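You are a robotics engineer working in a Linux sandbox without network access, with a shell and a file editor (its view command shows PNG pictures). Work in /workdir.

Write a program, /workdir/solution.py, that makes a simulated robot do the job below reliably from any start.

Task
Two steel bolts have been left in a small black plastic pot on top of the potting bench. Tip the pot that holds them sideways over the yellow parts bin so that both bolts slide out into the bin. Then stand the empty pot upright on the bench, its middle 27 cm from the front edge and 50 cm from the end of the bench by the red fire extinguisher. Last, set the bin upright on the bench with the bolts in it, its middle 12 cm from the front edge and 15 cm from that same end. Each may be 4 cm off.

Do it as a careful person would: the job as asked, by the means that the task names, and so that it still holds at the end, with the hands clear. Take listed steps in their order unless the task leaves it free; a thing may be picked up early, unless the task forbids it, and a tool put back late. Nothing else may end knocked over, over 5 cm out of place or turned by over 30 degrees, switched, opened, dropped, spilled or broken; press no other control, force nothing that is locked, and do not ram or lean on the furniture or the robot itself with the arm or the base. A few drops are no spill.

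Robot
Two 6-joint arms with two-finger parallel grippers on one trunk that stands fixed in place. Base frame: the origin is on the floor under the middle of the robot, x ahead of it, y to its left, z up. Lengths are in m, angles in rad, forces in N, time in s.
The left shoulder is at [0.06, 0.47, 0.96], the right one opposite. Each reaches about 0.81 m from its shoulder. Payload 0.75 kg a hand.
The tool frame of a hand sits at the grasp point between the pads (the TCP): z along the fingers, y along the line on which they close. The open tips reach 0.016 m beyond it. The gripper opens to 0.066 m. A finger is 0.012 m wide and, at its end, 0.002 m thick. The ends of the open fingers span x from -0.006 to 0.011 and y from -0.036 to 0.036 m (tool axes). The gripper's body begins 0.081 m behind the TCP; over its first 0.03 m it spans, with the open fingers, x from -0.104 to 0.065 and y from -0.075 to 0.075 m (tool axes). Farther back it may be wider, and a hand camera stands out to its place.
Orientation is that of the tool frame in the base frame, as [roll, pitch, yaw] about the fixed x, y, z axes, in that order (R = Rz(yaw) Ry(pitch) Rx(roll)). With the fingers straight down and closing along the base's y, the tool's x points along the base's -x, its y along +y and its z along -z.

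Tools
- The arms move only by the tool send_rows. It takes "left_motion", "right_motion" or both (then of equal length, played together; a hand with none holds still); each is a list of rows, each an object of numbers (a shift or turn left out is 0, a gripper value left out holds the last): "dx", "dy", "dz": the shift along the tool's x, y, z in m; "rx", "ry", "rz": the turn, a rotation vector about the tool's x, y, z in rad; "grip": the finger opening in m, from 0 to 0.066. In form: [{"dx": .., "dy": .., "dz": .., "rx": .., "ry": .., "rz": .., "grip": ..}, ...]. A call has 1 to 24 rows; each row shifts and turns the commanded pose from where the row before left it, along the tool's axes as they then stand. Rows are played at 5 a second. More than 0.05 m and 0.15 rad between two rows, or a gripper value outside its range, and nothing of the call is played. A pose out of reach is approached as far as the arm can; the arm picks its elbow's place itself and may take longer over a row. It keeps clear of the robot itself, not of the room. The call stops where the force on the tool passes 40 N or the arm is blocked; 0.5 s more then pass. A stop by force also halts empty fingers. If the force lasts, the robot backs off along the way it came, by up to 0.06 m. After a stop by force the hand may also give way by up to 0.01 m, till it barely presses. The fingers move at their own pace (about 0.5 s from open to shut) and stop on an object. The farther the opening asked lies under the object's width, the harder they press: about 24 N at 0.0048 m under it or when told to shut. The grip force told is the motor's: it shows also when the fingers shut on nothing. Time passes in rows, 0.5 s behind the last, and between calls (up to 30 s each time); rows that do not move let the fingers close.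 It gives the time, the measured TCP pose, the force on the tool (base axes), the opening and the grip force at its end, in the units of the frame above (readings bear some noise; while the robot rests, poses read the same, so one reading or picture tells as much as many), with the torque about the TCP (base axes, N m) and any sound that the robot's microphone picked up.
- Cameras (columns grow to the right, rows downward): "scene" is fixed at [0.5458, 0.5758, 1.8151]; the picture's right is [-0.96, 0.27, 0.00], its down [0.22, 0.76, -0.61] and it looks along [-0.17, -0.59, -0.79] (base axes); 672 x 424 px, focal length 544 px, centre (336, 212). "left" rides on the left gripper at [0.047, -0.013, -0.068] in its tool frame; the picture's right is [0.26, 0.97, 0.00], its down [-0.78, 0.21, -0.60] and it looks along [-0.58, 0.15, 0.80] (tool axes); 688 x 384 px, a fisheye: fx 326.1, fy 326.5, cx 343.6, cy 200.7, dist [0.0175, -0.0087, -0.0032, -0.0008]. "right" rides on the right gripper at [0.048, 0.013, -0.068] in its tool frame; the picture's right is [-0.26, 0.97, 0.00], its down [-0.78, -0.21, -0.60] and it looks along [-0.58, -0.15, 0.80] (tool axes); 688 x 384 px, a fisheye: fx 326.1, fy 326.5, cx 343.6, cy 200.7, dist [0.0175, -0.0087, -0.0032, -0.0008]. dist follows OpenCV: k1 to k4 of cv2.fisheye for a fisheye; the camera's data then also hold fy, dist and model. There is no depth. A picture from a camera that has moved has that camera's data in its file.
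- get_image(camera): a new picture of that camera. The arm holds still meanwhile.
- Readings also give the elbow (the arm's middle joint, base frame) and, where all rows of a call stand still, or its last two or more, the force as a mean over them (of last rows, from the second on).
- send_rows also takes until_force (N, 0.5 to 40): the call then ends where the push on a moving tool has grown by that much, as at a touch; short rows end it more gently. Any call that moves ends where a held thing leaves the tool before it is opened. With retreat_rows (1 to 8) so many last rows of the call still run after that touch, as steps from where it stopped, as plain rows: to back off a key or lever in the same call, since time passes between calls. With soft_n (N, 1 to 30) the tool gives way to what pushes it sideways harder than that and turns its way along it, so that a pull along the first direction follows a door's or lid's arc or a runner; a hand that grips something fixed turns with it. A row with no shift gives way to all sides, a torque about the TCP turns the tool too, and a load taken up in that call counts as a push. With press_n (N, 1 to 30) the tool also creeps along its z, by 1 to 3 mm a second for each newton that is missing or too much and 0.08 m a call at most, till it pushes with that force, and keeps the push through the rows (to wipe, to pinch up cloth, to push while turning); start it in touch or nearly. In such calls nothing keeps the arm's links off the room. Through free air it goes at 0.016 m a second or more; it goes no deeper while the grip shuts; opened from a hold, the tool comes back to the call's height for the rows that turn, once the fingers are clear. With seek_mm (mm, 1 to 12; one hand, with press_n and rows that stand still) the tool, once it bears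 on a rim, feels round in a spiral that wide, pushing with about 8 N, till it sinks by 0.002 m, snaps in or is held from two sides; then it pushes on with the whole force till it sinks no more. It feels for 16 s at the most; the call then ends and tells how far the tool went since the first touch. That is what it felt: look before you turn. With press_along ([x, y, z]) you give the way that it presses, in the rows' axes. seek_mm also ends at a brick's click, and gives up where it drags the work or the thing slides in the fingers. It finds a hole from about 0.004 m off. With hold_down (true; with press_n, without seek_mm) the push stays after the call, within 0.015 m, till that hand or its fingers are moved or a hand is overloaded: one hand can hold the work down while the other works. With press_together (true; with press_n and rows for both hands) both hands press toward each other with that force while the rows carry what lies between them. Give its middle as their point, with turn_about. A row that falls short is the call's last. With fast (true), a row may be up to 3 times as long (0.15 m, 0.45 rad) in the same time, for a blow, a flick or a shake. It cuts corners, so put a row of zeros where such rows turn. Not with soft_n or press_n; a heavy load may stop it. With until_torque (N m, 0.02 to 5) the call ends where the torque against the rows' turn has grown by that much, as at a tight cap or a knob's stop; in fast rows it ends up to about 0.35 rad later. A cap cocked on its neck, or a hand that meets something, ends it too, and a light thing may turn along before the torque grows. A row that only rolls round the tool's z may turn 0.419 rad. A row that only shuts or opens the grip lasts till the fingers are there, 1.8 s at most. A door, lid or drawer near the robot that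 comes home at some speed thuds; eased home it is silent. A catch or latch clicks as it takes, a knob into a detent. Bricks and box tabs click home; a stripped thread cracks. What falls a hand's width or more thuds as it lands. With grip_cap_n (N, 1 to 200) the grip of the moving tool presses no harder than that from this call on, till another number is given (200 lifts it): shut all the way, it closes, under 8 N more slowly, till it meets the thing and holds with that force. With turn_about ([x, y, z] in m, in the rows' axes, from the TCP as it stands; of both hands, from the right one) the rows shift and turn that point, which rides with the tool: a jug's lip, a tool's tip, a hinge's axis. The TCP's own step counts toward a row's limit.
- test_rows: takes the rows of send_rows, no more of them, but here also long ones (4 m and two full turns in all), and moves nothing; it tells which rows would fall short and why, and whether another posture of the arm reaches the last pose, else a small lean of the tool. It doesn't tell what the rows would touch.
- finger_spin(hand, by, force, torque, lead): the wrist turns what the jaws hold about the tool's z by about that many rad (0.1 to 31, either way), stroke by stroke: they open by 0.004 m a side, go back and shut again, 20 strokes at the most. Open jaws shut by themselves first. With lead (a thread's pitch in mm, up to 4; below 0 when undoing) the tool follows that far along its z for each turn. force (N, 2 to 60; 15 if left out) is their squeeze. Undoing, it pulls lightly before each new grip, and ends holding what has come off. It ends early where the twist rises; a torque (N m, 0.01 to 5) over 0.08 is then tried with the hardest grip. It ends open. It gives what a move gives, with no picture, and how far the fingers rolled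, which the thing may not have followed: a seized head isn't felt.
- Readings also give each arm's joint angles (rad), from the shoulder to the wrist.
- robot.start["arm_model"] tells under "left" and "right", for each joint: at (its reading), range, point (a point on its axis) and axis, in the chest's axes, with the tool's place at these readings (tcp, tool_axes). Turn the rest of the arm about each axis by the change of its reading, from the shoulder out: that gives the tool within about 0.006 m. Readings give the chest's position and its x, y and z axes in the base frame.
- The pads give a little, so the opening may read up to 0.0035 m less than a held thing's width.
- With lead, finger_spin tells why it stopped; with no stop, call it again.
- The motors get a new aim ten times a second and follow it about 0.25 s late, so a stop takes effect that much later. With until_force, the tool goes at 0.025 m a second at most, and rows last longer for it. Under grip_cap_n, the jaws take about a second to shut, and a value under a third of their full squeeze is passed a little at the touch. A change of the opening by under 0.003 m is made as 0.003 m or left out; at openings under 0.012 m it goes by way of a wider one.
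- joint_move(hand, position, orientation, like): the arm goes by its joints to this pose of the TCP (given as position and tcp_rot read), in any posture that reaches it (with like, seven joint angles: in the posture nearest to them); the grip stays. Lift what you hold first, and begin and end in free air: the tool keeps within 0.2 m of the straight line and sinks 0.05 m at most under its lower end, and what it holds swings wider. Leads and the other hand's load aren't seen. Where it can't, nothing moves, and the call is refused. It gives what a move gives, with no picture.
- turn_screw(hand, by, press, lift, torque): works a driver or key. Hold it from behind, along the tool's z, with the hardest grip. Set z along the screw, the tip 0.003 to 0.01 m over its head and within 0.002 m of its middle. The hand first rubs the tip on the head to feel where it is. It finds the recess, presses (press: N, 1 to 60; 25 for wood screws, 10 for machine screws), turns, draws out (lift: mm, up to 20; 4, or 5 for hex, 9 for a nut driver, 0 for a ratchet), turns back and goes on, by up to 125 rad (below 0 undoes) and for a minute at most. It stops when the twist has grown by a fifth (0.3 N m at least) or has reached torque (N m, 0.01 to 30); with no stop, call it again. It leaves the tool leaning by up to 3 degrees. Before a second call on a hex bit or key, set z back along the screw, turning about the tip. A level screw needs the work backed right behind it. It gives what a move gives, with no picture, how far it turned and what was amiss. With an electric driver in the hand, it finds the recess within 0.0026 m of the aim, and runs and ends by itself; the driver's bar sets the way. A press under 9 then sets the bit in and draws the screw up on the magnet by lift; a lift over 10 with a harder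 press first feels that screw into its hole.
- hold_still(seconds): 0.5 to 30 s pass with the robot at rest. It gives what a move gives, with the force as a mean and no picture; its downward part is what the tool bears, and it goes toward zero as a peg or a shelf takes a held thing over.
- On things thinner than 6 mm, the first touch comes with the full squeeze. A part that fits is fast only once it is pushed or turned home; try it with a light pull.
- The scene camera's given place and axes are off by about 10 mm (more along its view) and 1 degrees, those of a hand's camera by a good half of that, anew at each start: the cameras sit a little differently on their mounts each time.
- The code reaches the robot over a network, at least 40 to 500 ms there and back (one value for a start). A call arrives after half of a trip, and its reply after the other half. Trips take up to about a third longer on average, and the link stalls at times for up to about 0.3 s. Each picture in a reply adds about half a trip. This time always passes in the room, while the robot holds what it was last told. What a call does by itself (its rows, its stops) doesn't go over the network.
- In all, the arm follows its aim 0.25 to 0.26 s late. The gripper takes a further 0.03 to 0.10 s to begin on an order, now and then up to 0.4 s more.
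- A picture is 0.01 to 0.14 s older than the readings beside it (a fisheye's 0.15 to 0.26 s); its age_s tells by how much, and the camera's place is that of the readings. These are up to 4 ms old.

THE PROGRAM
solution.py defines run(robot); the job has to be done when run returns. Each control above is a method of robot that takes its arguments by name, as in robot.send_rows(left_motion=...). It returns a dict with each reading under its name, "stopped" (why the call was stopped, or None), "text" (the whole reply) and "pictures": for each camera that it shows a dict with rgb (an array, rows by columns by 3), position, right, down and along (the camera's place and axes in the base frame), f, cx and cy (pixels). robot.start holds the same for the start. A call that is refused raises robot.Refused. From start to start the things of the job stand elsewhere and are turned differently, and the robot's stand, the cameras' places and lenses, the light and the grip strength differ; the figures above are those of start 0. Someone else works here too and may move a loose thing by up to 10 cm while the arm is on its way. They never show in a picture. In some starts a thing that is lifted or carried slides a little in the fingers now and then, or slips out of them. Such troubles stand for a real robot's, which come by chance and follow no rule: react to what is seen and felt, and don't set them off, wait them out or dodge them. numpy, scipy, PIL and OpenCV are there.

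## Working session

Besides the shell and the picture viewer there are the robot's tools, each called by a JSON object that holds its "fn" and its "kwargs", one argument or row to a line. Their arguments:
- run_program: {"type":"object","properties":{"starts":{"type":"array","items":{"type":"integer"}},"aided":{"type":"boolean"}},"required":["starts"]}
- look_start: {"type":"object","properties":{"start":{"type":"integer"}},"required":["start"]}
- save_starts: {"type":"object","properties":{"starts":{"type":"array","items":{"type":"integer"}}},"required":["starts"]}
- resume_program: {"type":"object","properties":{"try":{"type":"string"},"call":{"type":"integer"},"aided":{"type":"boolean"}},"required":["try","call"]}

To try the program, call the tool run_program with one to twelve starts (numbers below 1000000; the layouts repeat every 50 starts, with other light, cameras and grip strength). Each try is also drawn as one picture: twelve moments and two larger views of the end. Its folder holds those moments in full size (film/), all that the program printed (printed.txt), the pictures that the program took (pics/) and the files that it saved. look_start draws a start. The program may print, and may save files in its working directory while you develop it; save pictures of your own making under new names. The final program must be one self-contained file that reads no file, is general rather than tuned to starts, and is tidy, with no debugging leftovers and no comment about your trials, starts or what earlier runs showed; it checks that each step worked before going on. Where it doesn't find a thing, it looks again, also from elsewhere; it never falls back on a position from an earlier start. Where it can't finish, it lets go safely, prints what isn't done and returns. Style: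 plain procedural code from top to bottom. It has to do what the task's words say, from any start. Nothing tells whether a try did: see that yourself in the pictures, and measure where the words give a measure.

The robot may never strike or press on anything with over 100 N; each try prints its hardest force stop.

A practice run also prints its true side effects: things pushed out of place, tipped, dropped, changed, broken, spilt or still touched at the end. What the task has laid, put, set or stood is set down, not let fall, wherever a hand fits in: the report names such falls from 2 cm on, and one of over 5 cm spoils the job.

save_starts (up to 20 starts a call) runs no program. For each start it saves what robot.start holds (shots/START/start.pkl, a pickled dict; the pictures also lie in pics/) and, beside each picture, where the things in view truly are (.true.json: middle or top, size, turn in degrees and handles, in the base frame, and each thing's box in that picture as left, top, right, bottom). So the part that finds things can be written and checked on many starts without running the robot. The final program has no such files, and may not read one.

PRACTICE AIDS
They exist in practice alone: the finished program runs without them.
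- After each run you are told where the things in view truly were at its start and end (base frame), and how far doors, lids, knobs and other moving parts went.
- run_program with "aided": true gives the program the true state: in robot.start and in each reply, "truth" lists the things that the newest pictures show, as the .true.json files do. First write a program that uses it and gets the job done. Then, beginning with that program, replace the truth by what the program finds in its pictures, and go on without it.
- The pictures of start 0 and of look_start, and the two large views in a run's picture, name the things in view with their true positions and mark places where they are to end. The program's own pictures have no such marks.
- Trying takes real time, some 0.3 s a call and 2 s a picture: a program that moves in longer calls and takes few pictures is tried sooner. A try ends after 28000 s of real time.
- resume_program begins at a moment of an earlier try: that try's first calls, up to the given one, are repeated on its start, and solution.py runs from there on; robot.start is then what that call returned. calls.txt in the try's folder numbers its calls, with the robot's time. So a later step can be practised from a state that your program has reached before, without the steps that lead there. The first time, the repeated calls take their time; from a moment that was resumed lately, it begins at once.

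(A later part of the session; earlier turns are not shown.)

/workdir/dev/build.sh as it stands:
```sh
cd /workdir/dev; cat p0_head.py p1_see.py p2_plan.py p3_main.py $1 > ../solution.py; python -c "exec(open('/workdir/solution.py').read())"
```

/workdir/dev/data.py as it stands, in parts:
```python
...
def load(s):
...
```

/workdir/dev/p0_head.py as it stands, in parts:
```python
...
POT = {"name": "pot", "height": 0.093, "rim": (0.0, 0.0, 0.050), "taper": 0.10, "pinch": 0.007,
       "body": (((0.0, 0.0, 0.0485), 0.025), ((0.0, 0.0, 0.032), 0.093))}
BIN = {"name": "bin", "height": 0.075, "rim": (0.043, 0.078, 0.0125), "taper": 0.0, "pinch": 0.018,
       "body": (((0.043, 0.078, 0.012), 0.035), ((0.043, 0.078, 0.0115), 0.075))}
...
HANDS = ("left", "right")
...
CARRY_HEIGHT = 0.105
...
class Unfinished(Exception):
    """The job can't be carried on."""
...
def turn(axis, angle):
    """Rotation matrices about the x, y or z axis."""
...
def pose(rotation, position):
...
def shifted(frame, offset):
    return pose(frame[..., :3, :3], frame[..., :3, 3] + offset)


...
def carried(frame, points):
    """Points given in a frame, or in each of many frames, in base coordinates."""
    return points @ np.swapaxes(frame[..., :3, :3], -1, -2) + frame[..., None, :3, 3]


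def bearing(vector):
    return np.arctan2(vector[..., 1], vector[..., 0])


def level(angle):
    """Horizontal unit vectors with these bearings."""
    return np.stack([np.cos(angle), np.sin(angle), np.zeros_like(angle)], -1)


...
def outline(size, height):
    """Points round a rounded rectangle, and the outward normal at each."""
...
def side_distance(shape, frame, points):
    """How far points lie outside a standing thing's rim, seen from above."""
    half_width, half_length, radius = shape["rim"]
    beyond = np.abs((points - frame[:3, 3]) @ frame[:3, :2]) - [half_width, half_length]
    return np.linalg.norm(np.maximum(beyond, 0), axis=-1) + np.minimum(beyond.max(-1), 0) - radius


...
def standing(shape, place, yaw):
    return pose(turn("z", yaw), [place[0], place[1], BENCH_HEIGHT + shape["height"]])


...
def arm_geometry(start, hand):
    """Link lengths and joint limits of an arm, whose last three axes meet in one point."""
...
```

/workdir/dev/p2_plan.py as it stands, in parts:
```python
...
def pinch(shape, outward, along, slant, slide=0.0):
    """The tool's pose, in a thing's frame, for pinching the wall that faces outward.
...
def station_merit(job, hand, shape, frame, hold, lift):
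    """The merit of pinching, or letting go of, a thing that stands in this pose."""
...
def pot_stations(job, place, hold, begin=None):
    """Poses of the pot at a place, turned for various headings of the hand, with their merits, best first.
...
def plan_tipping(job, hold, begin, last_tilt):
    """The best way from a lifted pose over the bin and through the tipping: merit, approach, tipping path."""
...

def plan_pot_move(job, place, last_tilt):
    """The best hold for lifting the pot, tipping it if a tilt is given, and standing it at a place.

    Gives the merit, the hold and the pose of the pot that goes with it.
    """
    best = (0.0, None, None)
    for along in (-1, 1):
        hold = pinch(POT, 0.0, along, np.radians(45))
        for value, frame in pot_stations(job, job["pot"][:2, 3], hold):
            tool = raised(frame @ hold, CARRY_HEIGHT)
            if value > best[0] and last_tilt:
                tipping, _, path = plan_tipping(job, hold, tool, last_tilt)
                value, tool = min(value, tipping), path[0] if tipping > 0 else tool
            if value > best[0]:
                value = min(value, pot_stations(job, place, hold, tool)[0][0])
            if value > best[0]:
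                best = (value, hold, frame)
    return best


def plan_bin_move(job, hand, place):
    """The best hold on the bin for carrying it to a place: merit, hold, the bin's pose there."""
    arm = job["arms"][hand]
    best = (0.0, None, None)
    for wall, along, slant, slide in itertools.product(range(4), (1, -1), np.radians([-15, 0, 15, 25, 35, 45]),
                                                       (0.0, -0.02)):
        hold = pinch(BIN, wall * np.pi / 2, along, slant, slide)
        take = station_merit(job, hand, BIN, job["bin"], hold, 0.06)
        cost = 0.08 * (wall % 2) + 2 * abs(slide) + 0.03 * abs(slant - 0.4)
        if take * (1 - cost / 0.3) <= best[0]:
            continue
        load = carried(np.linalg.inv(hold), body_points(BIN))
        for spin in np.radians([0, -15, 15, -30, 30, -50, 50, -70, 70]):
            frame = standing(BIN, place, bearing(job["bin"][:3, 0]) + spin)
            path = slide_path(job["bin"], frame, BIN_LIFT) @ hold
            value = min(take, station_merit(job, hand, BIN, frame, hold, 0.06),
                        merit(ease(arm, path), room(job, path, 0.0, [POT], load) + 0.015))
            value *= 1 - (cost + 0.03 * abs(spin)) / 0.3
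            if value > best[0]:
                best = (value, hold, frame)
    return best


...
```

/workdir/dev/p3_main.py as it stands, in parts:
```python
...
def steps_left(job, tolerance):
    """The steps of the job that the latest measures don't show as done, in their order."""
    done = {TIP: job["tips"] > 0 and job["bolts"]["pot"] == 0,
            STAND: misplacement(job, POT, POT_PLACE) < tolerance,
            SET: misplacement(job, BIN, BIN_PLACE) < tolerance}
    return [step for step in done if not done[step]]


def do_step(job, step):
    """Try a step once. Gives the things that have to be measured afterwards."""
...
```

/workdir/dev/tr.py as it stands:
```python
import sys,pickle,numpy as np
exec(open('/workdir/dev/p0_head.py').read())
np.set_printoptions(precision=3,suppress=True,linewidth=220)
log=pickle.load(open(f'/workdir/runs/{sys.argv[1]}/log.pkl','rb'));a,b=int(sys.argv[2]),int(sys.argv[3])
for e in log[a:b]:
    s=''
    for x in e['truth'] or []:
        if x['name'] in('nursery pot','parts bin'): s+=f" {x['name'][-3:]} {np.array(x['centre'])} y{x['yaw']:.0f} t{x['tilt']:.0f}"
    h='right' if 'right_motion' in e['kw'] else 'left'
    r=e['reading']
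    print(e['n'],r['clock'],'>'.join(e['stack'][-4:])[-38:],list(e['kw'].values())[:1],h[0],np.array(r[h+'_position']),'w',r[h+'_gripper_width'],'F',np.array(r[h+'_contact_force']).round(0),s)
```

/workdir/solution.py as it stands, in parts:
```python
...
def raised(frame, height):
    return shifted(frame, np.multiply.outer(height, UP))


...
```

```bash
cd /workdir/dev; cat data.py; cat > mc.py <<'E'
exec(open('/workdir/dev/p0_head.py').read()+open('/workdir/dev/p1_see.py').read()+open('/workdir/dev/p2_plan.py').read()+open('/workdir/dev/p3_main.py').read())
from data import *
import sys
from multiprocessing import Pool
np.set_printoptions(precision=3,suppress=True,linewidth=220)
def nudge(job,name,rng):
    shape=POT if name=='pot' else BIN
    for _ in range(100):
        a=rng.uniform(0,7);d=rng.uniform(.06,.1)*level(np.array(a));f=shifted(job[name],d)
        pts=carried(f,outline(shape['rim'],0.)[0]);o=BIN if shape is POT else POT
        if (pts[:,:2].min(0)-job['corner']).min()>0.0 and pts[:,0].max()-job['corner'][0]<.40 and side_distance(o,job[o['name']],pts).min()>.01:
            job[name]=f;job['hist'].append(f'nudge {name} {f[:2,3]}');return
def move_bin(job,hands,place):
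    (value, hold, frame), hand = max(((plan_bin_move(job, hand, place), hand) for hand in hands),key=lambda option: option[0][0])
    if value<=0: raise Unfinished('bin hold')
    job['bin']=frame;job['hist'].append(f'bin {hand} {value:.2f} {frame[:2,3]}');job['worst']=min(job['worst'],value)
def take_stock(job,h): pass
def take(job,hand,shape,hold): job['hold']=hold
def lift(job,hand,h): return 0
def tip_pot(job,sag,t): job['tips']+=1;job['bolts']['pot']=0
def stand_pot(job,place): job['pot']=standing(POT,place,0.);job['hist'].append('pot')
def one(k):
    rng=np.random.default_rng(k);s=k%50;st,t,c=load(s)
    if c is None: c=np.array({3:[.33,-.28],6:[.38,-.28],18:[.33,-.28],20:[.28,-.33],25:[.38,-.33],29:[.33,-.28],32:[.28,-.28],48:[.38,-.28]}[s])
    job=dict(arms={h:arm_geometry(st,h) for h in HANDS},corner=c-[.01,.02]+rng.normal(0,.006,2),view={},tips=0,bolts={'pot':2,'bin':0},hist=[],worst=1)
    job['aim']={h:pose(turn('y',np.pi),job['arms'][h]['shoulder']+[.24,0,.2]) for h in HANDS}
    job['pot']=standing(POT,t['nursery pot']['centre'],0.);job['bin']=standing(BIN,t['parts bin']['centre'],np.radians(t['parts bin']['yaw']))
    job['hist'].append(f"c {job['corner']} pot {job['pot'][:2,3]} bin {job['bin'][:2,3]} {t['parts bin']['yaw']}")
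    when,what=[(0,'pot'),(0,'bin'),(1,'bin'),(1,'pot'),(2,'pot'),(9,'pot')][k//50%6]
    try:
        for i in range(8):
            if i==when: nudge(job,what,rng)
            left=steps_left(job,.02)
            if not left: return None
            do_step(job,left[0])
        return k,'loop',job['hist']
    except Unfinished as u: return k,str(u),job['hist']
if __name__=='__main__':
  with Pool(2) as p:
    R=[r for r in p.map(one,eval(sys.argv[1]),chunksize=5) if r]
  for r in R: print(r[0],r[1],*r[2],sep=' | ')
  print(len(R),'failed')
E
OMP_NUM_THREADS=1 OPENBLAS_NUM_THREADS=1 timeout 560 python mc.py 'range(300)'
```

```text
import pickle,json,numpy as np
def load(s):
    st=pickle.load(open(f'/workdir/shots/{s}/start.pkl','rb'))
    t={}
    for c in('scene','left','right'):
        for x in json.load(open(f'/workdir/shots/{s}/pics/000_{c}.true.json'))['things']: t.setdefault(x['name'],x)
    if 'potting bench top' in t: b=t['potting bench top']['top'];corner=np.array([b[0]-.3,b[1]-1.05])
    elif 'funnel' in t: corner=np.array(t['funnel']['centre'][:2])-[.27,.77]
    elif 'measuring jug' in t: corner=np.array(t['measuring jug']['centre'][:2])-[.11,.93]
    else: corner=None
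    return st,t,corner
115 | the left hand can't get the pot to where it has to go | c [ 0.376 -0.412] pot [0.512 0.093] bin [ 0.516 -0.093] 152.0
158 | the left hand can't get the pot to where it has to go | c [ 0.333 -0.398] pot [0.493 0.153] bin [ 0.499 -0.031] -139.0 | pot | nudge pot [0.65  0.015]
165 | the left hand can't get the pot to where it has to go | c [ 0.381 -0.396] pot [0.512 0.093] bin [ 0.516 -0.093] 152.0 | pot | nudge pot [0.712 0.028]
174 | the left hand can't get the pot to where it has to go | c [ 0.373 -0.346] pot [0.512 0.239] bin [0.532 0.061] 89.0 | bin left 0.21 [ 0.488 -0.03 ] | pot | nudge pot [0.718 0.167]
175 | the left hand can't get the pot to where it has to go | c [ 0.374 -0.349] pot [0.512 0.194] bin [0.503 0.051] 77.0 | pot | nudge pot [0.698 0.181]
188 | the left hand can't get the pot to where it has to go | c [ 0.328 -0.408] pot [0.404 0.153] bin [ 0.379 -0.069] 20.0 | pot | nudge pot [0.675 0.058]
195 | the left hand can't get the pot to where it has to go | c [ 0.323 -0.394] pot [0.462 0.119] bin [ 0.484 -0.134] -102.0 | bin right 0.30 [ 0.438 -0.06 ] | pot | nudge pot [0.643 0.055]
197 | the left hand can't get the pot to where it has to go | c [ 0.322 -0.348] pot [0.401 0.203] bin [ 0.435 -0.029] 63.0 | pot | nudge pot [0.656 0.1  ]
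202 | the left hand can't get the pot to where it has to go | c [ 0.281 -0.404] pot [0.412 0.132] bin [ 0.421 -0.037] 4.0 | pot | bin right 0.30 [ 0.401 -0.254] | nudge pot [0.624 0.048]
207 | the left hand can't get the pot to where it has to go | c [ 0.373 -0.359] pot [0.512 0.153] bin [ 0.485 -0.103] -17.0 | bin left 0.18 [ 0.488 -0.06 ] | pot | bin right 0.30 [ 0.493 -0.209] | nudge pot [0.708 0.096]
215 | the left hand can't get the pot to where it has to go | c [ 0.372 -0.402] pot [0.512 0.093] bin [ 0.516 -0.093] 152.0 | bin right 0.26 [ 0.487 -0.06 ] | pot | bin right 0.30 [ 0.492 -0.252] | nudge pot [0.715 0.157]
223 | the left hand can't get the pot to where it has to go | c [ 0.37  -0.354] pot [0.482 0.203] bin [ 0.465 -0.066] -2.0 | pot | bin right 0.30 [ 0.49  -0.204] | nudge pot [0.641 0.073]
225 | the left hand can't get the pot to where it has to go | c [ 0.379 -0.357] pot [0.512 0.194] bin [0.503 0.051] 77.0 | bin left 0.18 [ 0.494 -0.06 ] | pot | bin right 0.25 [ 0.499 -0.207] | nudge pot [0.702 0.187]
238 | the left hand can't get the pot to where it has to go | c [ 0.324 -0.413] pot [0.404 0.153] bin [ 0.379 -0.069] 20.0 | pot | bin right 0.30 [ 0.444 -0.263] | nudge pot [0.672 0.118]
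239 | the left hand can't get the pot to where it has to go | c [ 0.369 -0.364] pot [0.512 0.236] bin [ 0.495 -0.008] -42.0 | pot | bin right 0.13 [ 0.489 -0.214] | nudge pot [0.66  0.063]
246 | the left hand can't get the pot to where it has to go | c [ 0.32  -0.353] pot [0.395 0.203] bin [ 0.405 -0.015] -176.0 | pot | bin right 0.30 [ 0.44  -0.203] | nudge pot [0.652 0.083]
248 | the left hand can't get the pot to where it has to go | c [ 0.372 -0.291] pot [0.512 0.251] bin [0.493 0.069] -156.0 | pot | bin right 0.18 [ 0.492 -0.141] | nudge pot [0.685 0.15 ]
17 failed
```

```bash
cd /workdir/dev; cat > /tmp/g.py <<'E'
exec(open('/workdir/dev/p0_head.py').read()+open('/workdir/dev/p2_plan.py').read())
import sys;sys.path.insert(0,'/workdir/dev')
from data import *
np.set_printoptions(precision=2,suppress=True,linewidth=220)
st,t,c=load(15)
job=dict(arms={h:arm_geometry(st,h) for h in HANDS},corner=np.array([.37,-.4]),bin=standing(BIN,[.49,-.25],0.))
a=job['arms']['left'];print(a)
for slant in (30,45,55,62):
    print('slant',slant)
    for d in (.66,.69,.71,.73,.75,.77,.79):
        place=a['shoulder'][:2]+d*level(np.array(-.55))[:2];row=[]
        for off in (-50,-35,-20,-10,0,10,20,35,50):
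            best=-9
            for along in (-1,1):
                hold=pinch(POT,0.,along,np.radians(slant));f=standing(POT,place,-.55+np.radians(off)-bearing(hold[:3,2]))
                best=max(best,station_merit(job,'left',POT,f,hold,CARRY_HEIGHT))
            row.append(best)
        print('  ',d,np.array(row))
E
python /tmp/g.py
```

```text
{'shoulder': array([0.06, 0.47, 0.96]), 'sense': np.float64(-1.0), 'upper': np.float64(0.30586707897385756), 'crook': np.float64(0.19587936493383845), 'fore': np.float64(0.30003774762519464), 'palm': np.float64(0.1998094342117008), 'limits': array([[-3.05,  3.05],
       [-1.82,  1.22],
       [ 0.03,  3.11],
       [-3.05,  3.05],
       [-1.83,  2.2 ],
       [-3.05,  3.05]])}
slant 30
   0.66 [-0.36 -0.19 -0.15 -0.2  -0.3  -0.2  -0.15 -0.19 -0.36]
   0.69 [-0.76 -0.59 -0.56 -0.6  -0.71 -0.6  -0.56 -0.59 -0.76]
   0.71 [-1.03 -0.86 -0.83 -0.87 -0.98 -0.87 -0.83 -0.86 -1.03]
   0.73 [-1.3  -1.14 -1.1  -1.14 -1.25 -1.14 -1.1  -1.14 -1.3 ]
   0.75 [-1.57 -1.41 -1.37 -1.42 -1.52 -1.42 -1.37 -1.41 -1.57]
   0.77 [-1.85 -1.68 -1.64 -1.69 -1.79 -1.69 -1.64 -1.68 -1.85]
   0.79 [-2.12 -1.96 -1.92 -1.97 -2.07 -1.97 -1.92 -1.96 -2.12]
slant 45
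   0.66 [ 0.13  0.3   0.3   0.15 -0.19  0.15  0.3   0.3   0.13]
   0.69 [-0.28  0.01  0.13  0.1  -0.16  0.1   0.13  0.01 -0.28]
   0.71 [-0.55 -0.26 -0.15 -0.17 -0.27 -0.17 -0.15 -0.26 -0.55]
   0.73 [-0.82 -0.54 -0.42 -0.44 -0.55 -0.44 -0.42 -0.54 -0.82]
   0.75 [-1.1  -0.81 -0.7  -0.72 -0.82 -0.72 -0.7  -0.81 -1.1 ]
   0.77 [-1.38 -1.09 -0.97 -1.   -1.1  -1.   -0.97 -1.09 -1.38]
   0.79 [-1.65 -1.37 -1.25 -1.27 -1.38 -1.27 -1.25 -1.37 -1.65]
slant 55
   0.66 [ 0.3   0.3   0.3   0.19 -0.11  0.19  0.3   0.3   0.3 ]
   0.69 [ 0.03  0.3   0.24  0.16 -0.14  0.16  0.24  0.3   0.03]
   0.71 [-0.25  0.11  0.28  0.17 -0.17  0.17  0.28  0.11 -0.25]
   0.73 [-0.52 -0.17  0.   -0.01 -0.2  -0.01  0.   -0.17 -0.52]
   0.75 [-0.8  -0.44 -0.28 -0.28 -0.39 -0.28 -0.28 -0.44 -0.8 ]
   0.77 [-1.08 -0.72 -0.56 -0.56 -0.67 -0.56 -0.56 -0.72 -1.08]
   0.79 [-1.36 -1.   -0.84 -0.85 -0.95 -0.85 -0.84 -1.   -1.36]
slant 62
   0.66 [ 0.22  0.22  0.22  0.09 -0.12  0.09  0.22  0.22  0.22]
   0.69 [ 0.22  0.22  0.22  0.12 -0.07  0.12  0.22  0.22  0.22]
   0.71 [-0.06  0.22  0.16  0.16 -0.1   0.16  0.16  0.22 -0.06]
   0.73 [-0.34  0.07  0.2   0.05 -0.13  0.05  0.2   0.07 -0.34]
   0.75 [-0.61 -0.21 -0.01 -0.01 -0.18 -0.01 -0.01 -0.21 -0.61]
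   0.77 [-0.89 -0.49 -0.3  -0.29 -0.4  -0.29 -0.3  -0.49 -0.89]
   0.79 [-1.18 -0.78 -0.58 -0.58 -0.68 -0.58 -0.58 -0.78 -1.18]
```

```bash
cd /workdir/dev; python - <<'E'
s=open('p2_plan.py').read()
old=s[s.index('def plan_pot_move'):s.index('def plan_bin_move')]
new='''def plan_pot_move(job, place, last_tilt):
    """The best hold for lifting the pot, tipping it if a tilt is given, and standing it at a place.

    Flatter fingers reach farther but hold less squarely, so their merit is capped.
    Gives the merit, the hold and the pose of the pot that goes with it.
    """
    best = (0.0, None, None)
    for (slant, cap), along in itertools.product(((45, 0.3), (54, 0.05), (62, 0.02)), (-1, 1)):
        hold = pinch(POT, 0.0, along, np.radians(slant))
        for value, frame in pot_stations(job, job["pot"][:2, 3], hold):
            value, tool = min(value, cap), raised(frame @ hold, CARRY_HEIGHT)
            if value > best[0] and last_tilt:
                tipping, _, path = plan_tipping(job, hold, tool, last_tilt)
                value, tool = min(value, tipping), path[0] if tipping > 0 else tool
            if value > best[0]:
                value = min(value, pot_stations(job, place, hold, tool)[0][0])
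            if value > best[0]:
                best = (value, hold, frame)
    return best


'''
s=s.replace(old,new)
open('p2_plan.py','w').write(s)
E
OMP_NUM_THREADS=1 OPENBLAS_NUM_THREADS=1 timeout 560 python mc.py 'range(300)'
sh build.sh dbg.py; sed -i 's/((45, 0.3), (54, 0.05), (62, 0.02))/((54, 0.3),)/' ../solution.py
```

```text
165 | the left hand can't get the pot to where it has to go | c [ 0.381 -0.396] pot [0.512 0.093] bin [ 0.516 -0.093] 152.0 | pot | nudge pot [0.712 0.028]
207 | the left hand can't get the pot to where it has to go | c [ 0.373 -0.359] pot [0.512 0.153] bin [ 0.485 -0.103] -17.0 | bin left 0.18 [ 0.488 -0.06 ] | pot | bin right 0.30 [ 0.493 -0.209] | nudge pot [0.708 0.096]
2 failed
```

{"fn": "run_program", "kwargs": {
  "starts": [15,28,26],
  "aided": true
}}

```text
start 15: the program ran to its end; ended at 141 s after 79 calls; force stops 0; side effects: nursery pot tipped; nursery pot was dropped, not set down; picture: runs/017_start15/film.png
truly, at the start (base frame, m): nursery pot middle [0.512, 0.093, 0.926], turned 0.0 degrees; parts bin middle [0.516, -0.093, 0.917], turned 152.0 degrees; medium hex bolt middle [0.511, 0.096, 0.893], turned 26.0 degrees; medium hex bolt middle [0.516, 0.101, 0.902], turned -24.0 degrees; potting bench top top [0.68, 0.67, 0.88], turned 0.0 degrees; measuring jug middle [0.49, 0.55, 0.952], turned -90.0 degrees; clay pot middle [0.48, 0.75, 0.927], turned 0.0 degrees; funnel middle [0.65, 0.39, 0.942], turned 0.0 degrees
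truly, at the end (base frame, m): nursery pot middle [0.797, -0.007, 0.92], turned 74.0 degrees; parts bin middle [0.514, -0.097, 0.917], turned 153.0 degrees; medium hex bolt middle [0.464, -0.128, 0.89], turned -101.0 degrees; medium hex bolt middle [0.497, -0.141, 0.889], turned 136.0 degrees
  [52 t=88.8] set_down>release>set_grip>follow thud
Giving up: the pot wasn't found standing on the bench
Not done: tip both bolts from the pot into the bin
Not done: stand the pot at its place
Not done: set the bin at its place
corner [ 0.374 -0.392] tips 1 bolts {'bin': 0, 'pot': 2}

start 28: the program ran to its end; ended at 179 s after 95 calls; force stops 0; side effects: none; picture: runs/017_start28/film.png
truly, at the start (base frame, m): nursery pot middle [0.462, 0.119, 0.926], turned 0.0 degrees; parts bin middle [0.491, -0.071, 0.917], turned -135.0 degrees; medium hex bolt middle [0.461, 0.122, 0.893], turned 26.0 degrees; medium hex bolt middle [0.466, 0.127, 0.902], turned -24.0 degrees; potting bench top top [0.63, 0.67, 0.88], turned 0.0 degrees; measuring jug middle [0.44, 0.55, 0.952], turned -90.0 degrees; clay pot middle [0.43, 0.75, 0.927], turned 0.0 degrees; funnel middle [0.6, 0.39, 0.942], turned 0.0 degrees; plant food cap middle [0.72, 0.53, 1.038], turned -90.0 degrees
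truly, at the end (base frame, m): nursery pot middle [0.589, 0.085, 0.927], turned 2.0 degrees; parts bin middle [0.439, -0.253, 0.917], turned -136.0 degrees; medium hex bolt middle [0.452, -0.228, 0.89], turned 152.0 degrees; medium hex bolt middle [0.429, -0.207, 0.892], turned 13.0 degrees; funnel middle [0.6, 0.39, 0.942], turned 0.0 degrees
Done: both bolts are in the bin, and the pot and the bin stand at their places
corner [ 0.314 -0.405] tips 1 bolts {'bin': 2, 'pot': 0}

start 26: the program ran to its end; ended at 461 s after 232 calls; force stops 0; side effects: none; picture: runs/017_start26/film.png
truly, at the start (base frame, m): nursery pot middle [0.462, 0.163, 0.926], turned 0.0 degrees; parts bin middle [0.461, -0.097, 0.917], turned 114.0 degrees; medium hex bolt middle [0.461, 0.166, 0.893], turned 26.0 degrees; medium hex bolt middle [0.466, 0.171, 0.902], turned -24.0 degrees; potting bench top top [0.63, 0.72, 0.88], turned 0.0 degrees; measuring jug middle [0.44, 0.6, 0.952], turned -90.0 degrees; funnel middle [0.6, 0.44, 0.942], turned 0.0 degrees; clay pot middle [0.43, 0.8, 0.927], turned 0.0 degrees; plant food cap middle [0.72, 0.58, 1.038], turned -90.0 degrees
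truly, at the end (base frame, m): nursery pot middle [0.606, 0.143, 0.927], turned 21.0 degrees; parts bin middle [0.441, -0.211, 0.917], turned 99.0 degrees; medium hex bolt middle [0.39, -0.181, 0.889], turned 16.0 degrees; medium hex bolt middle [0.38, -0.239, 0.89], turned 87.0 degrees; funnel middle [0.6, 0.44, 0.942], turned 0.0 degrees
  [26 t=57.5] do_step>move_pot>lift>follow stopped in row 6 (left hand): the held thing left the tool; the comman
Setback: stopped in row 6 (left hand): the held thing left the tool; the commanded pose is now the measured one
Setback: the pot has slipped from the fingers
Setback: the pot has slipped from the fingers
Setback: the pot has slipped from the fingers
Done: both bolts are in the bin, and the pot and the bin stand at their places
corner [ 0.322 -0.365] tips 1 bolts {'bin': 2, 'pot': 0}
```

```bash
cd /workdir/dev; python tr.py 017_start15 16 56 | grep -v snap | cut -c1-150; python tr.py 017_start26 16 200 | grep -E 'set_grip|lift|take>' | grep -v snap | cut -c1-150; python sg.py '017*' | grep -E 'start|hold|pinch'
```

```text
16 43.9 take>call_up>travel>follow [1] l [0.515 0.139 1.083] w 0.0659 F [-13.  12.  -4.]  pot [0.512 0.093 0.926] y0 t0 bin [ 0.516 -0.093  0.917] y15
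18 45.6 do_step>move_pot>take>follow [4] l [0.516 0.14  1.024] w 0.0659 F [ 1. -3.  7.]  pot [0.512 0.093 0.926] y0 t0 bin [ 0.516 -0.093  0.917] y152
20 47.0 do_step>move_pot>take>follow [2] l [0.517 0.142 0.984] w 0.0659 F [ 1. -5.  6.]  pot [0.512 0.093 0.926] y0 t0 bin [ 0.516 -0.093  0.917] y152
21 47.8 move_pot>take>home_in>follow [1] l [0.518 0.144 0.98 ] w 0.0659 F [ 2. -4.  6.]  pot [0.512 0.093 0.926] y0 t0 bin [ 0.516 -0.093  0.917] y152
23 48.9 do_step>move_pot>take>follow [1] l [0.52  0.144 0.962] w 0.0659 F [ 3. -4.  7.]  pot [0.512 0.093 0.926] y1 t0 bin [ 0.516 -0.093  0.917] y152
24 50.1 move_pot>take>set_grip>follow [1] l [0.519 0.141 0.963] w 0.0105 F [ 4. -4.  8.]  pot [0.513 0.095 0.931] y-6 t9 bin [ 0.516 -0.093  0.917] y1
25 52.0 do_step>move_pot>lift>follow [7] l [0.517 0.143 1.051] w 0.0086 F [ -1.   1. -11.]  pot [0.515 0.101 1.015] y-3 t8 bin [ 0.516 -0.093  0.917] 
26 53.0 move_pot>lift>home_in>follow [2] l [0.52  0.141 1.071] w 0.0086 F [-3.  3. -9.]  pot [0.518 0.098 1.036] y-3 t9 bin [ 0.516 -0.093  0.917] y15
29 57.7 do_step>move_pot>tip_pot>follow [11] l [ 0.585 -0.018  1.107] w 0.0086 F [-15.  19.  -4.]  pot [ 0.596 -0.021  1.058] y-48 t61 bin [ 0.516 -0.
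31 60.2 do_step>move_pot>tip_pot>follow [5] l [ 0.569 -0.038  1.074] w 0.0086 F [ 16. -26.  -1.]  pot [ 0.59  -0.035  1.03 ] y-54 t76 bin [ 0.516 -0.0
33 66.3 do_step>move_pot>tip_pot>follow [23] l [ 0.508 -0.072  1.126] w 0.0086 F [-14.  26.   1.]  pot [ 0.547 -0.053  1.113] y-61 t121 bin [ 0.514 -0
34 67.8 work>do_step>move_pot>tip_pot [1.0] l [ 0.508 -0.072  1.126] w 0.0086 F [-12.  23.   0.]  pot [ 0.547 -0.053  1.113] y-61 t121 bin [ 0.514 -0.
35 70.0 do_step>move_pot>tip_pot>follow [9] l [ 0.572 -0.034  1.13 ] w 0.0086 F [-7. 11. -7.]  pot [ 0.591 -0.031  1.084] y-54 t73 bin [ 0.514 -0.097 
36 70.8 do_step>move_pot>stand_pot>follow [10] l [ 0.585 -0.019  1.118] w 0.0086 F [-4.  5. -6.]  pot [ 0.601 -0.017  1.071] y-51 t69 bin [ 0.514 -0.0
38 72.5 do_step>move_pot>stand_pot>follow [1] l [ 0.585 -0.019  1.117] w 0.0086 F [ 21. -30.   4.]  pot [ 0.601 -0.016  1.069] y-51 t70 bin [ 0.514 -0
39 73.2 do_step>move_pot>stand_pot>follow [4] l [ 0.585 -0.019  1.117] w 0.0086 F [ 19. -29.   4.]  pot [ 0.601 -0.016  1.069] y-51 t70 bin [ 0.514 -0
40 74.4 move_pot>stand_pot>set_down>follow [3] l [ 0.589 -0.016  1.114] w 0.0086 F [ 21. -31.   4.]  pot [ 0.606 -0.013  1.066] y-51 t70 bin [ 0.514 -
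41 75.6 move_pot>stand_pot>set_down>follow [3] l [ 0.595 -0.011  1.114] w 0.0086 F [ 19. -26.   4.]  pot [ 0.612 -0.009  1.067] y-51 t70 bin [ 0.514 -
42 76.8 move_pot>stand_pot>set_down>follow [3] l [ 0.602 -0.006  1.114] w 0.0086 F [ 11. -17.   1.]  pot [ 0.618 -0.004  1.067] y-51 t70 bin [ 0.514 -
43 77.9 move_pot>stand_pot>set_down>follow [3] l [ 0.607 -0.002  1.114] w 0.0086 F [ 10. -14.   2.]  pot [0.624 0.    1.067] y-52 t70 bin [ 0.514 -0.0
44 79.1 move_pot>stand_pot>set_down>follow [3] l [0.613 0.003 1.115] w 0.0086 F [ 8. -9.  1.]  pot [0.63  0.004 1.068] y-52 t70 bin [ 0.514 -0.097  0.
45 80.3 move_pot>stand_pot>set_down>follow [3] l [0.618 0.007 1.115] w 0.0086 F [-16.  17.  -6.]  pot [0.635 0.009 1.068] y-51 t70 bin [ 0.514 -0.097 
46 81.5 move_pot>stand_pot>set_down>follow [3] l [0.624 0.012 1.118] w 0.0086 F [ 6. -9.  4.]  pot [0.642 0.013 1.07 ] y-52 t70 bin [ 0.514 -0.097  0.
47 82.7 move_pot>stand_pot>set_down>follow [3] l [0.63  0.017 1.118] w 0.0086 F [-12.  12.  -2.]  pot [0.647 0.018 1.07 ] y-51 t70 bin [ 0.514 -0.097 
48 83.8 move_pot>stand_pot>set_down>follow [3] l [0.635 0.021 1.119] w 0.0086 F [-3.  2.  3.]  pot [0.653 0.022 1.071] y-52 t70 bin [ 0.514 -0.097  0.
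49 85.0 move_pot>stand_pot>set_down>follow [3] l [0.642 0.026 1.113] w 0.0086 F [-18.  19.  -3.]  pot [0.659 0.027 1.065] y-51 t70 bin [ 0.514 -0.097 
50 86.2 move_pot>stand_pot>set_down>follow [3] l [0.647 0.03  1.115] w 0.0086 F [-3.  1.  4.]  pot [0.665 0.03  1.067] y-52 t70 bin [ 0.514 -0.097  0.
51 87.4 move_pot>stand_pot>set_down>follow [3] l [0.644 0.026 1.114] w 0.0086 F [-5.  7.  0.]  pot [0.662 0.026 1.066] y-52 t70 bin [ 0.514 -0.097  0.
52 88.8 set_down>release>set_grip>follow [1] l [0.644 0.026 1.114] w 0.0406 F [ 12. -15.   4.]  pot [0.798 0.009 0.922] y71 t80 bin [ 0.514 -0.097  0.
53 90.4 stand_pot>set_down>release>follow [5] l [ 0.592 -0.016  1.107] w 0.0406 F [ 3. -4. -7.]  pot [ 0.797 -0.007  0.92 ] y74 t83 bin [ 0.514 -0.097
54 91.6 park>travel>rise>follow [2] l [ 0.552 -0.04   1.128] w 0.0406 F [ 18. -28.   4.]  pot [ 0.797 -0.007  0.92 ] y74 t83 bin [ 0.514 -0.097  0.917
55 92.8 overview>park>travel>follow [20] l [ 0.513 -0.005  1.14 ] w 0.0659 F [ 16. -24.   3.]  pot [ 0.797 -0.007  0.92 ] y74 t83 bin [ 0.514 -0.097  
16 46.0 take>call_up>travel>follow [24] l [0.467 0.224 1.094] w 0.066 F [ 2. -2.  8.]  pot [0.462 0.163 0.926] y0 t0 bin [ 0.461 -0.097  0.917] y114 t
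17 46.8 take>call_up>travel>follow [1] l [0.464 0.207 1.091] w 0.066 F [ 3. -1.  7.]  pot [0.462 0.163 0.926] y0 t0 bin [ 0.461 -0.097  0.917] y114 t0
19 49.3 do_step>move_pot>take>follow [4] l [0.463 0.209 1.026] w 0.066 F [ 0. -2.  6.]  pot [0.462 0.163 0.926] y0 t0 bin [ 0.461 -0.097  0.917] y114 
21 51.4 do_step>move_pot>take>follow [2] l [0.463 0.211 0.987] w 0.066 F [ 2. -3.  6.]  pot [0.462 0.163 0.926] y0 t0 bin [ 0.461 -0.097  0.917] y114 
22 52.2 move_pot>take>home_in>follow [1] l [0.464 0.211 0.981] w 0.066 F [ 1. -3.  6.]  pot [0.462 0.163 0.926] y0 t0 bin [ 0.461 -0.097  0.917] y114 
24 54.1 do_step>move_pot>take>follow [1] l [0.465 0.212 0.964] w 0.066 F [ 1. -4.  7.]  pot [0.462 0.163 0.926] y0 t0 bin [ 0.461 -0.097  0.917] y114 
25 55.3 move_pot>take>set_grip>follow [1] l [0.465 0.211 0.964] w 0.0129 F [ 2. -5.  7.]  pot [0.459 0.166 0.93 ] y-15 t8 bin [ 0.461 -0.097  0.917] y
26 57.5 do_step>move_pot>lift>follow [7] l [0.465 0.213 1.029] w 0.0 F [-0. -0.  2.]  pot [0.462 0.169 0.926] y7 t0 bin [ 0.461 -0.097  0.917] y114 t0
27 58.7 let_go>release>set_grip>follow [1] l [0.465 0.212 1.028] w 0.04 F [-2.  0. -0.]  pot [0.462 0.169 0.926] y7 t0 bin [ 0.461 -0.097  0.917] y114
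41 100.1 take>call_up>travel>follow [24] l [0.468 0.226 1.095] w 0.066 F [0. 0. 6.]  pot [0.462 0.169 0.926] y7 t0 bin [ 0.461 -0.097  0.917] y114 t0
42 100.9 take>call_up>travel>follow [1] l [0.464 0.21  1.092] w 0.066 F [ 2. -1.  6.]  pot [0.462 0.169 0.926] y7 t0 bin [ 0.461 -0.097  0.917] y114 t
44 103.2 do_step>move_pot>take>follow [4] l [0.462 0.214 1.027] w 0.066 F [ 0. -3.  6.]  pot [0.462 0.169 0.926] y7 t0 bin [ 0.461 -0.097  0.917] y114
45 104.1 move_pot>take>home_in>follow [1] l [0.462 0.215 1.021] w 0.066 F [ 1. -3.  6.]  pot [0.462 0.169 0.926] y7 t0 bin [ 0.461 -0.097  0.917] y114
47 106.0 do_step>move_pot>take>follow [2] l [0.464 0.216 0.984] w 0.066 F [ 1. -3.  6.]  pot [0.462 0.169 0.926] y7 t0 bin [ 0.461 -0.097  0.917] y114
49 108.0 do_step>move_pot>take>follow [2] l [0.464 0.217 0.963] w 0.066 F [ 1. -2.  8.]  pot [0.462 0.169 0.926] y7 t0 bin [ 0.461 -0.097  0.917] y114
50 109.2 move_pot>take>set_grip>follow [1] l [0.464 0.216 0.963] w 0.0114 F [-0.  0.  8.]  pot [0.461 0.171 0.931] y-5 t10 bin [ 0.461 -0.097  0.917] 
51 111.2 do_step>move_pot>lift>follow [7] l [0.464 0.218 1.057] w 0.0085 F [ -0.   1. -11.]  pot [0.466 0.176 1.021] y0 t11 bin [ 0.461 -0.097  0.917]
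52 112.2 move_pot>lift>home_in>follow [2] l [0.465 0.217 1.069] w 0.0085 F [ -0.   0. -10.]  pot [0.467 0.175 1.032] y0 t11 bin [ 0.461 -0.097  0.917]
78 151.8 set_down>release>set_grip>follow [1] l [0.6   0.183 0.969] w 0.0402 F [-4.  2. -2.]  pot [0.618 0.137 0.927] y16 t2 bin [ 0.451 -0.1    0.917
93 195.1 take>call_up>travel>follow [20] l [0.648 0.161 1.128] w 0.066 F [-25.  10. -11.]  pot [0.611 0.139 0.927] y22 t0 bin [ 0.451 -0.1    0.917] y
95 197.4 do_step>move_pot>take>follow [4] l [0.661 0.165 1.074] w 0.066 F [ 6. -3.  7.]  pot [0.611 0.139 0.927] y22 t0 bin [ 0.451 -0.1    0.917] y11
97 199.3 do_step>move_pot>take>follow [2] l [0.667 0.172 1.037] w 0.066 F [ 5. -3.  7.]  pot [0.611 0.139 0.927] y22 t0 bin [ 0.451 -0.1    0.917] y11
99 200.8 do_step>move_pot>take>follow [2] l [0.67  0.176 1.016] w 0.066 F [ 4. -1.  7.]  pot [0.611 0.139 0.927] y22 t0 bin [ 0.451 -0.1    0.917] y11
100 202.0 move_pot>take>set_grip>follow [1] l [0.67  0.176 1.015] w 0.0 F [ 2. -0.  5.]  pot [0.611 0.139 0.927] y22 t0 bin [ 0.451 -0.1    0.917] y11
101 203.4 let_go>release>set_grip>follow [1] l [0.67  0.176 1.015] w 0.04 F [ 0. -0.  0.]  pot [0.611 0.139 0.927] y22 t0 bin [ 0.451 -0.1    0.917] y
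117 248.6 take>call_up>travel>follow [20] l [0.649 0.16  1.127] w 0.066 F [-25.  12. -10.]  pot [0.611 0.139 0.927] y22 t0 bin [ 0.451 -0.1    0.917] 
119 250.4 do_step>move_pot>take>follow [4] l [0.66  0.164 1.068] w 0.066 F [10. -5.  7.]  pot [0.611 0.139 0.927] y22 t0 bin [ 0.451 -0.1    0.917] y1
120 252.0 move_pot>take>home_in>follow [5] l [0.657 0.174 1.008] w 0.066 F [21. -8.  1.]  pot [0.611 0.139 0.927] y22 t0 bin [ 0.451 -0.1    0.917] y1
121 253.2 move_pot>take>home_in>follow [3] l [0.647 0.169 1.018] w 0.066 F [26. -8.  0.]  pot [0.611 0.139 0.927] y22 t0 bin [ 0.451 -0.1    0.917] y1
123 254.6 do_step>move_pot>take>follow [2] l [0.649 0.176 1.004] w 0.066 F [ 9. -3.  5.]  pot [0.611 0.139 0.927] y22 t0 bin [ 0.451 -0.1    0.917] y1
124 255.6 move_pot>take>home_in>follow [2] l [0.648 0.176 0.997] w 0.066 F [ 5. -3.  6.]  pot [0.611 0.139 0.927] y22 t0 bin [ 0.451 -0.1    0.917] y1
126 257.0 do_step>move_pot>take>follow [2] l [0.654 0.179 0.981] w 0.066 F [ 3. -0.  9.]  pot [0.612 0.139 0.926] y22 t0 bin [ 0.451 -0.1    0.917] y1
127 258.2 move_pot>take>set_grip>follow [1] l [0.654 0.18  0.977] w 0.0057 F [-4. -0.  6.]  pot [0.62  0.145 0.929] y11 t4 bin [ 0.451 -0.1    0.917] 
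128 260.3 do_step>move_pot>lift>follow [7] l [0.633 0.168 1.058] w 0.0034 F [ -1.   2. -10.]  pot [0.617 0.142 0.994] y17 t21 bin [ 0.451 -0.1    0.91
129 261.8 move_pot>lift>home_in>follow [4] l [0.644 0.174 1.114] w 0.0018 F [-26.   9. -11.]  pot [0.627 0.144 1.053] y18 t18 bin [ 0.451 -0.1    0.91
143 278.8 set_down>release>set_grip>follow [1] l [0.626 0.176 0.989] w 0.04 F [ 1. -0. -0.]  pot [0.609 0.145 0.927] y21 t0 bin [ 0.451 -0.1    0.917]
154 307.3 take>call_up>travel>follow [20] l [0.644 0.166 1.127] w 0.066 F [-25.  10. -11.]  pot [0.606 0.143 0.927] y21 t0 bin [ 0.451 -0.1    0.917] 
156 309.1 do_step>move_pot>take>follow [4] l [0.656 0.167 1.075] w 0.066 F [ 5. -2.  8.]  pot [0.606 0.143 0.927] y21 t0 bin [ 0.451 -0.1    0.917] y1
158 310.5 do_step>move_pot>take>follow [2] l [0.662 0.176 1.037] w 0.066 F [ 5. -2.  6.]  pot [0.606 0.143 0.927] y21 t0 bin [ 0.451 -0.1    0.917] y1
160 311.8 do_step>move_pot>take>follow [1] l [0.665 0.179 1.022] w 0.066 F [ 6. -2.  7.]  pot [0.606 0.143 0.927] y21 t0 bin [ 0.451 -0.1    0.917] y1
161 313.0 move_pot>take>set_grip>follow [1] l [0.665 0.18  1.019] w 0.0 F [ 7. -2.  6.]  pot [0.606 0.143 0.927] y21 t0 bin [ 0.451 -0.1    0.917] y11
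162 315.3 let_go>release>set_grip>follow [1] l [0.665 0.179 1.019] w 0.04 F [ 4. -2.  2.]  pot [0.606 0.143 0.927] y21 t0 bin [ 0.451 -0.1    0.917] y
178 359.3 take>call_up>travel>follow [20] l [0.642 0.168 1.125] w 0.066 F [-24.  10.  -9.]  pot [0.606 0.143 0.927] y21 t0 bin [ 0.451 -0.1    0.917] 
180 361.0 do_step>move_pot>take>follow [4] l [0.656 0.168 1.073] w 0.066 F [ 5. -2.  8.]  pot [0.606 0.143 0.927] y21 t0 bin [ 0.451 -0.1    0.917] y1
182 362.4 do_step>move_pot>take>follow [2] l [0.664 0.177 1.036] w 0.066 F [ 5. -2.  6.]  pot [0.606 0.143 0.927] y21 t0 bin [ 0.451 -0.1    0.917] y1
184 363.7 do_step>move_pot>take>follow [1] l [0.667 0.18  1.022] w 0.066 F [ 5. -1.  7.]  pot [0.606 0.143 0.927] y21 t0 bin [ 0.451 -0.1    0.917] y1
185 364.9 move_pot>take>set_grip>follow [1] l [0.666 0.181 1.019] w 0.0 F [2. 1. 4.]  pot [0.606 0.143 0.927] y21 t0 bin [ 0.451 -0.1    0.917] y115 t
186 366.4 let_go>release>set_grip>follow [1] l [0.666 0.18  1.019] w 0.04 F [ 4. -1.  2.]  pot [0.606 0.143 0.927] y21 t0 bin [ 0.451 -0.1    0.917] y
017_start15
   pinch z 0.9634 w 0.0105 tilt 9
   hold 27 r 0.043 depth 0.0093 share 0.54 w 0.0086 tilt est 10.0 true 9
   hold 37 r 0.0431 depth 0.0082 share 0.56 w 0.0086 tilt est 69.0 true 69
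017_start26
   pinch z 0.9644 w 0.0129 tilt 8
   pinch z 0.9631 w 0.0114 tilt 10
   hold 53 r 0.0431 depth 0.0087 share 0.48 w 0.0085 tilt est 11.0 true 11
   hold 64 r 0.0432 depth 0.0079 share 0.56 w 0.0042 tilt est 19.0 true 19
   pinch z 1.0147 w 0.0 tilt 0
   pinch z 0.9767 w 0.0057 tilt 4
   hold 131 r 0.0458 depth -0.002 share 0.56 w 0.0018 tilt est 16.0 true 17
   pinch z 1.0189 w 0.0 tilt 0
   pinch z 1.0186 w 0.0 tilt 0
017_start28
   pinch z 0.9657 w 0.0112 tilt 8
   hold 28 r 0.043 depth 0.0043 share 0.5 w 0.0082 tilt est 10.0 true 10
   hold 39 r 0.043 depth 0.0062 share 0.5 w 0.0065 tilt est 4.0 true 5
```

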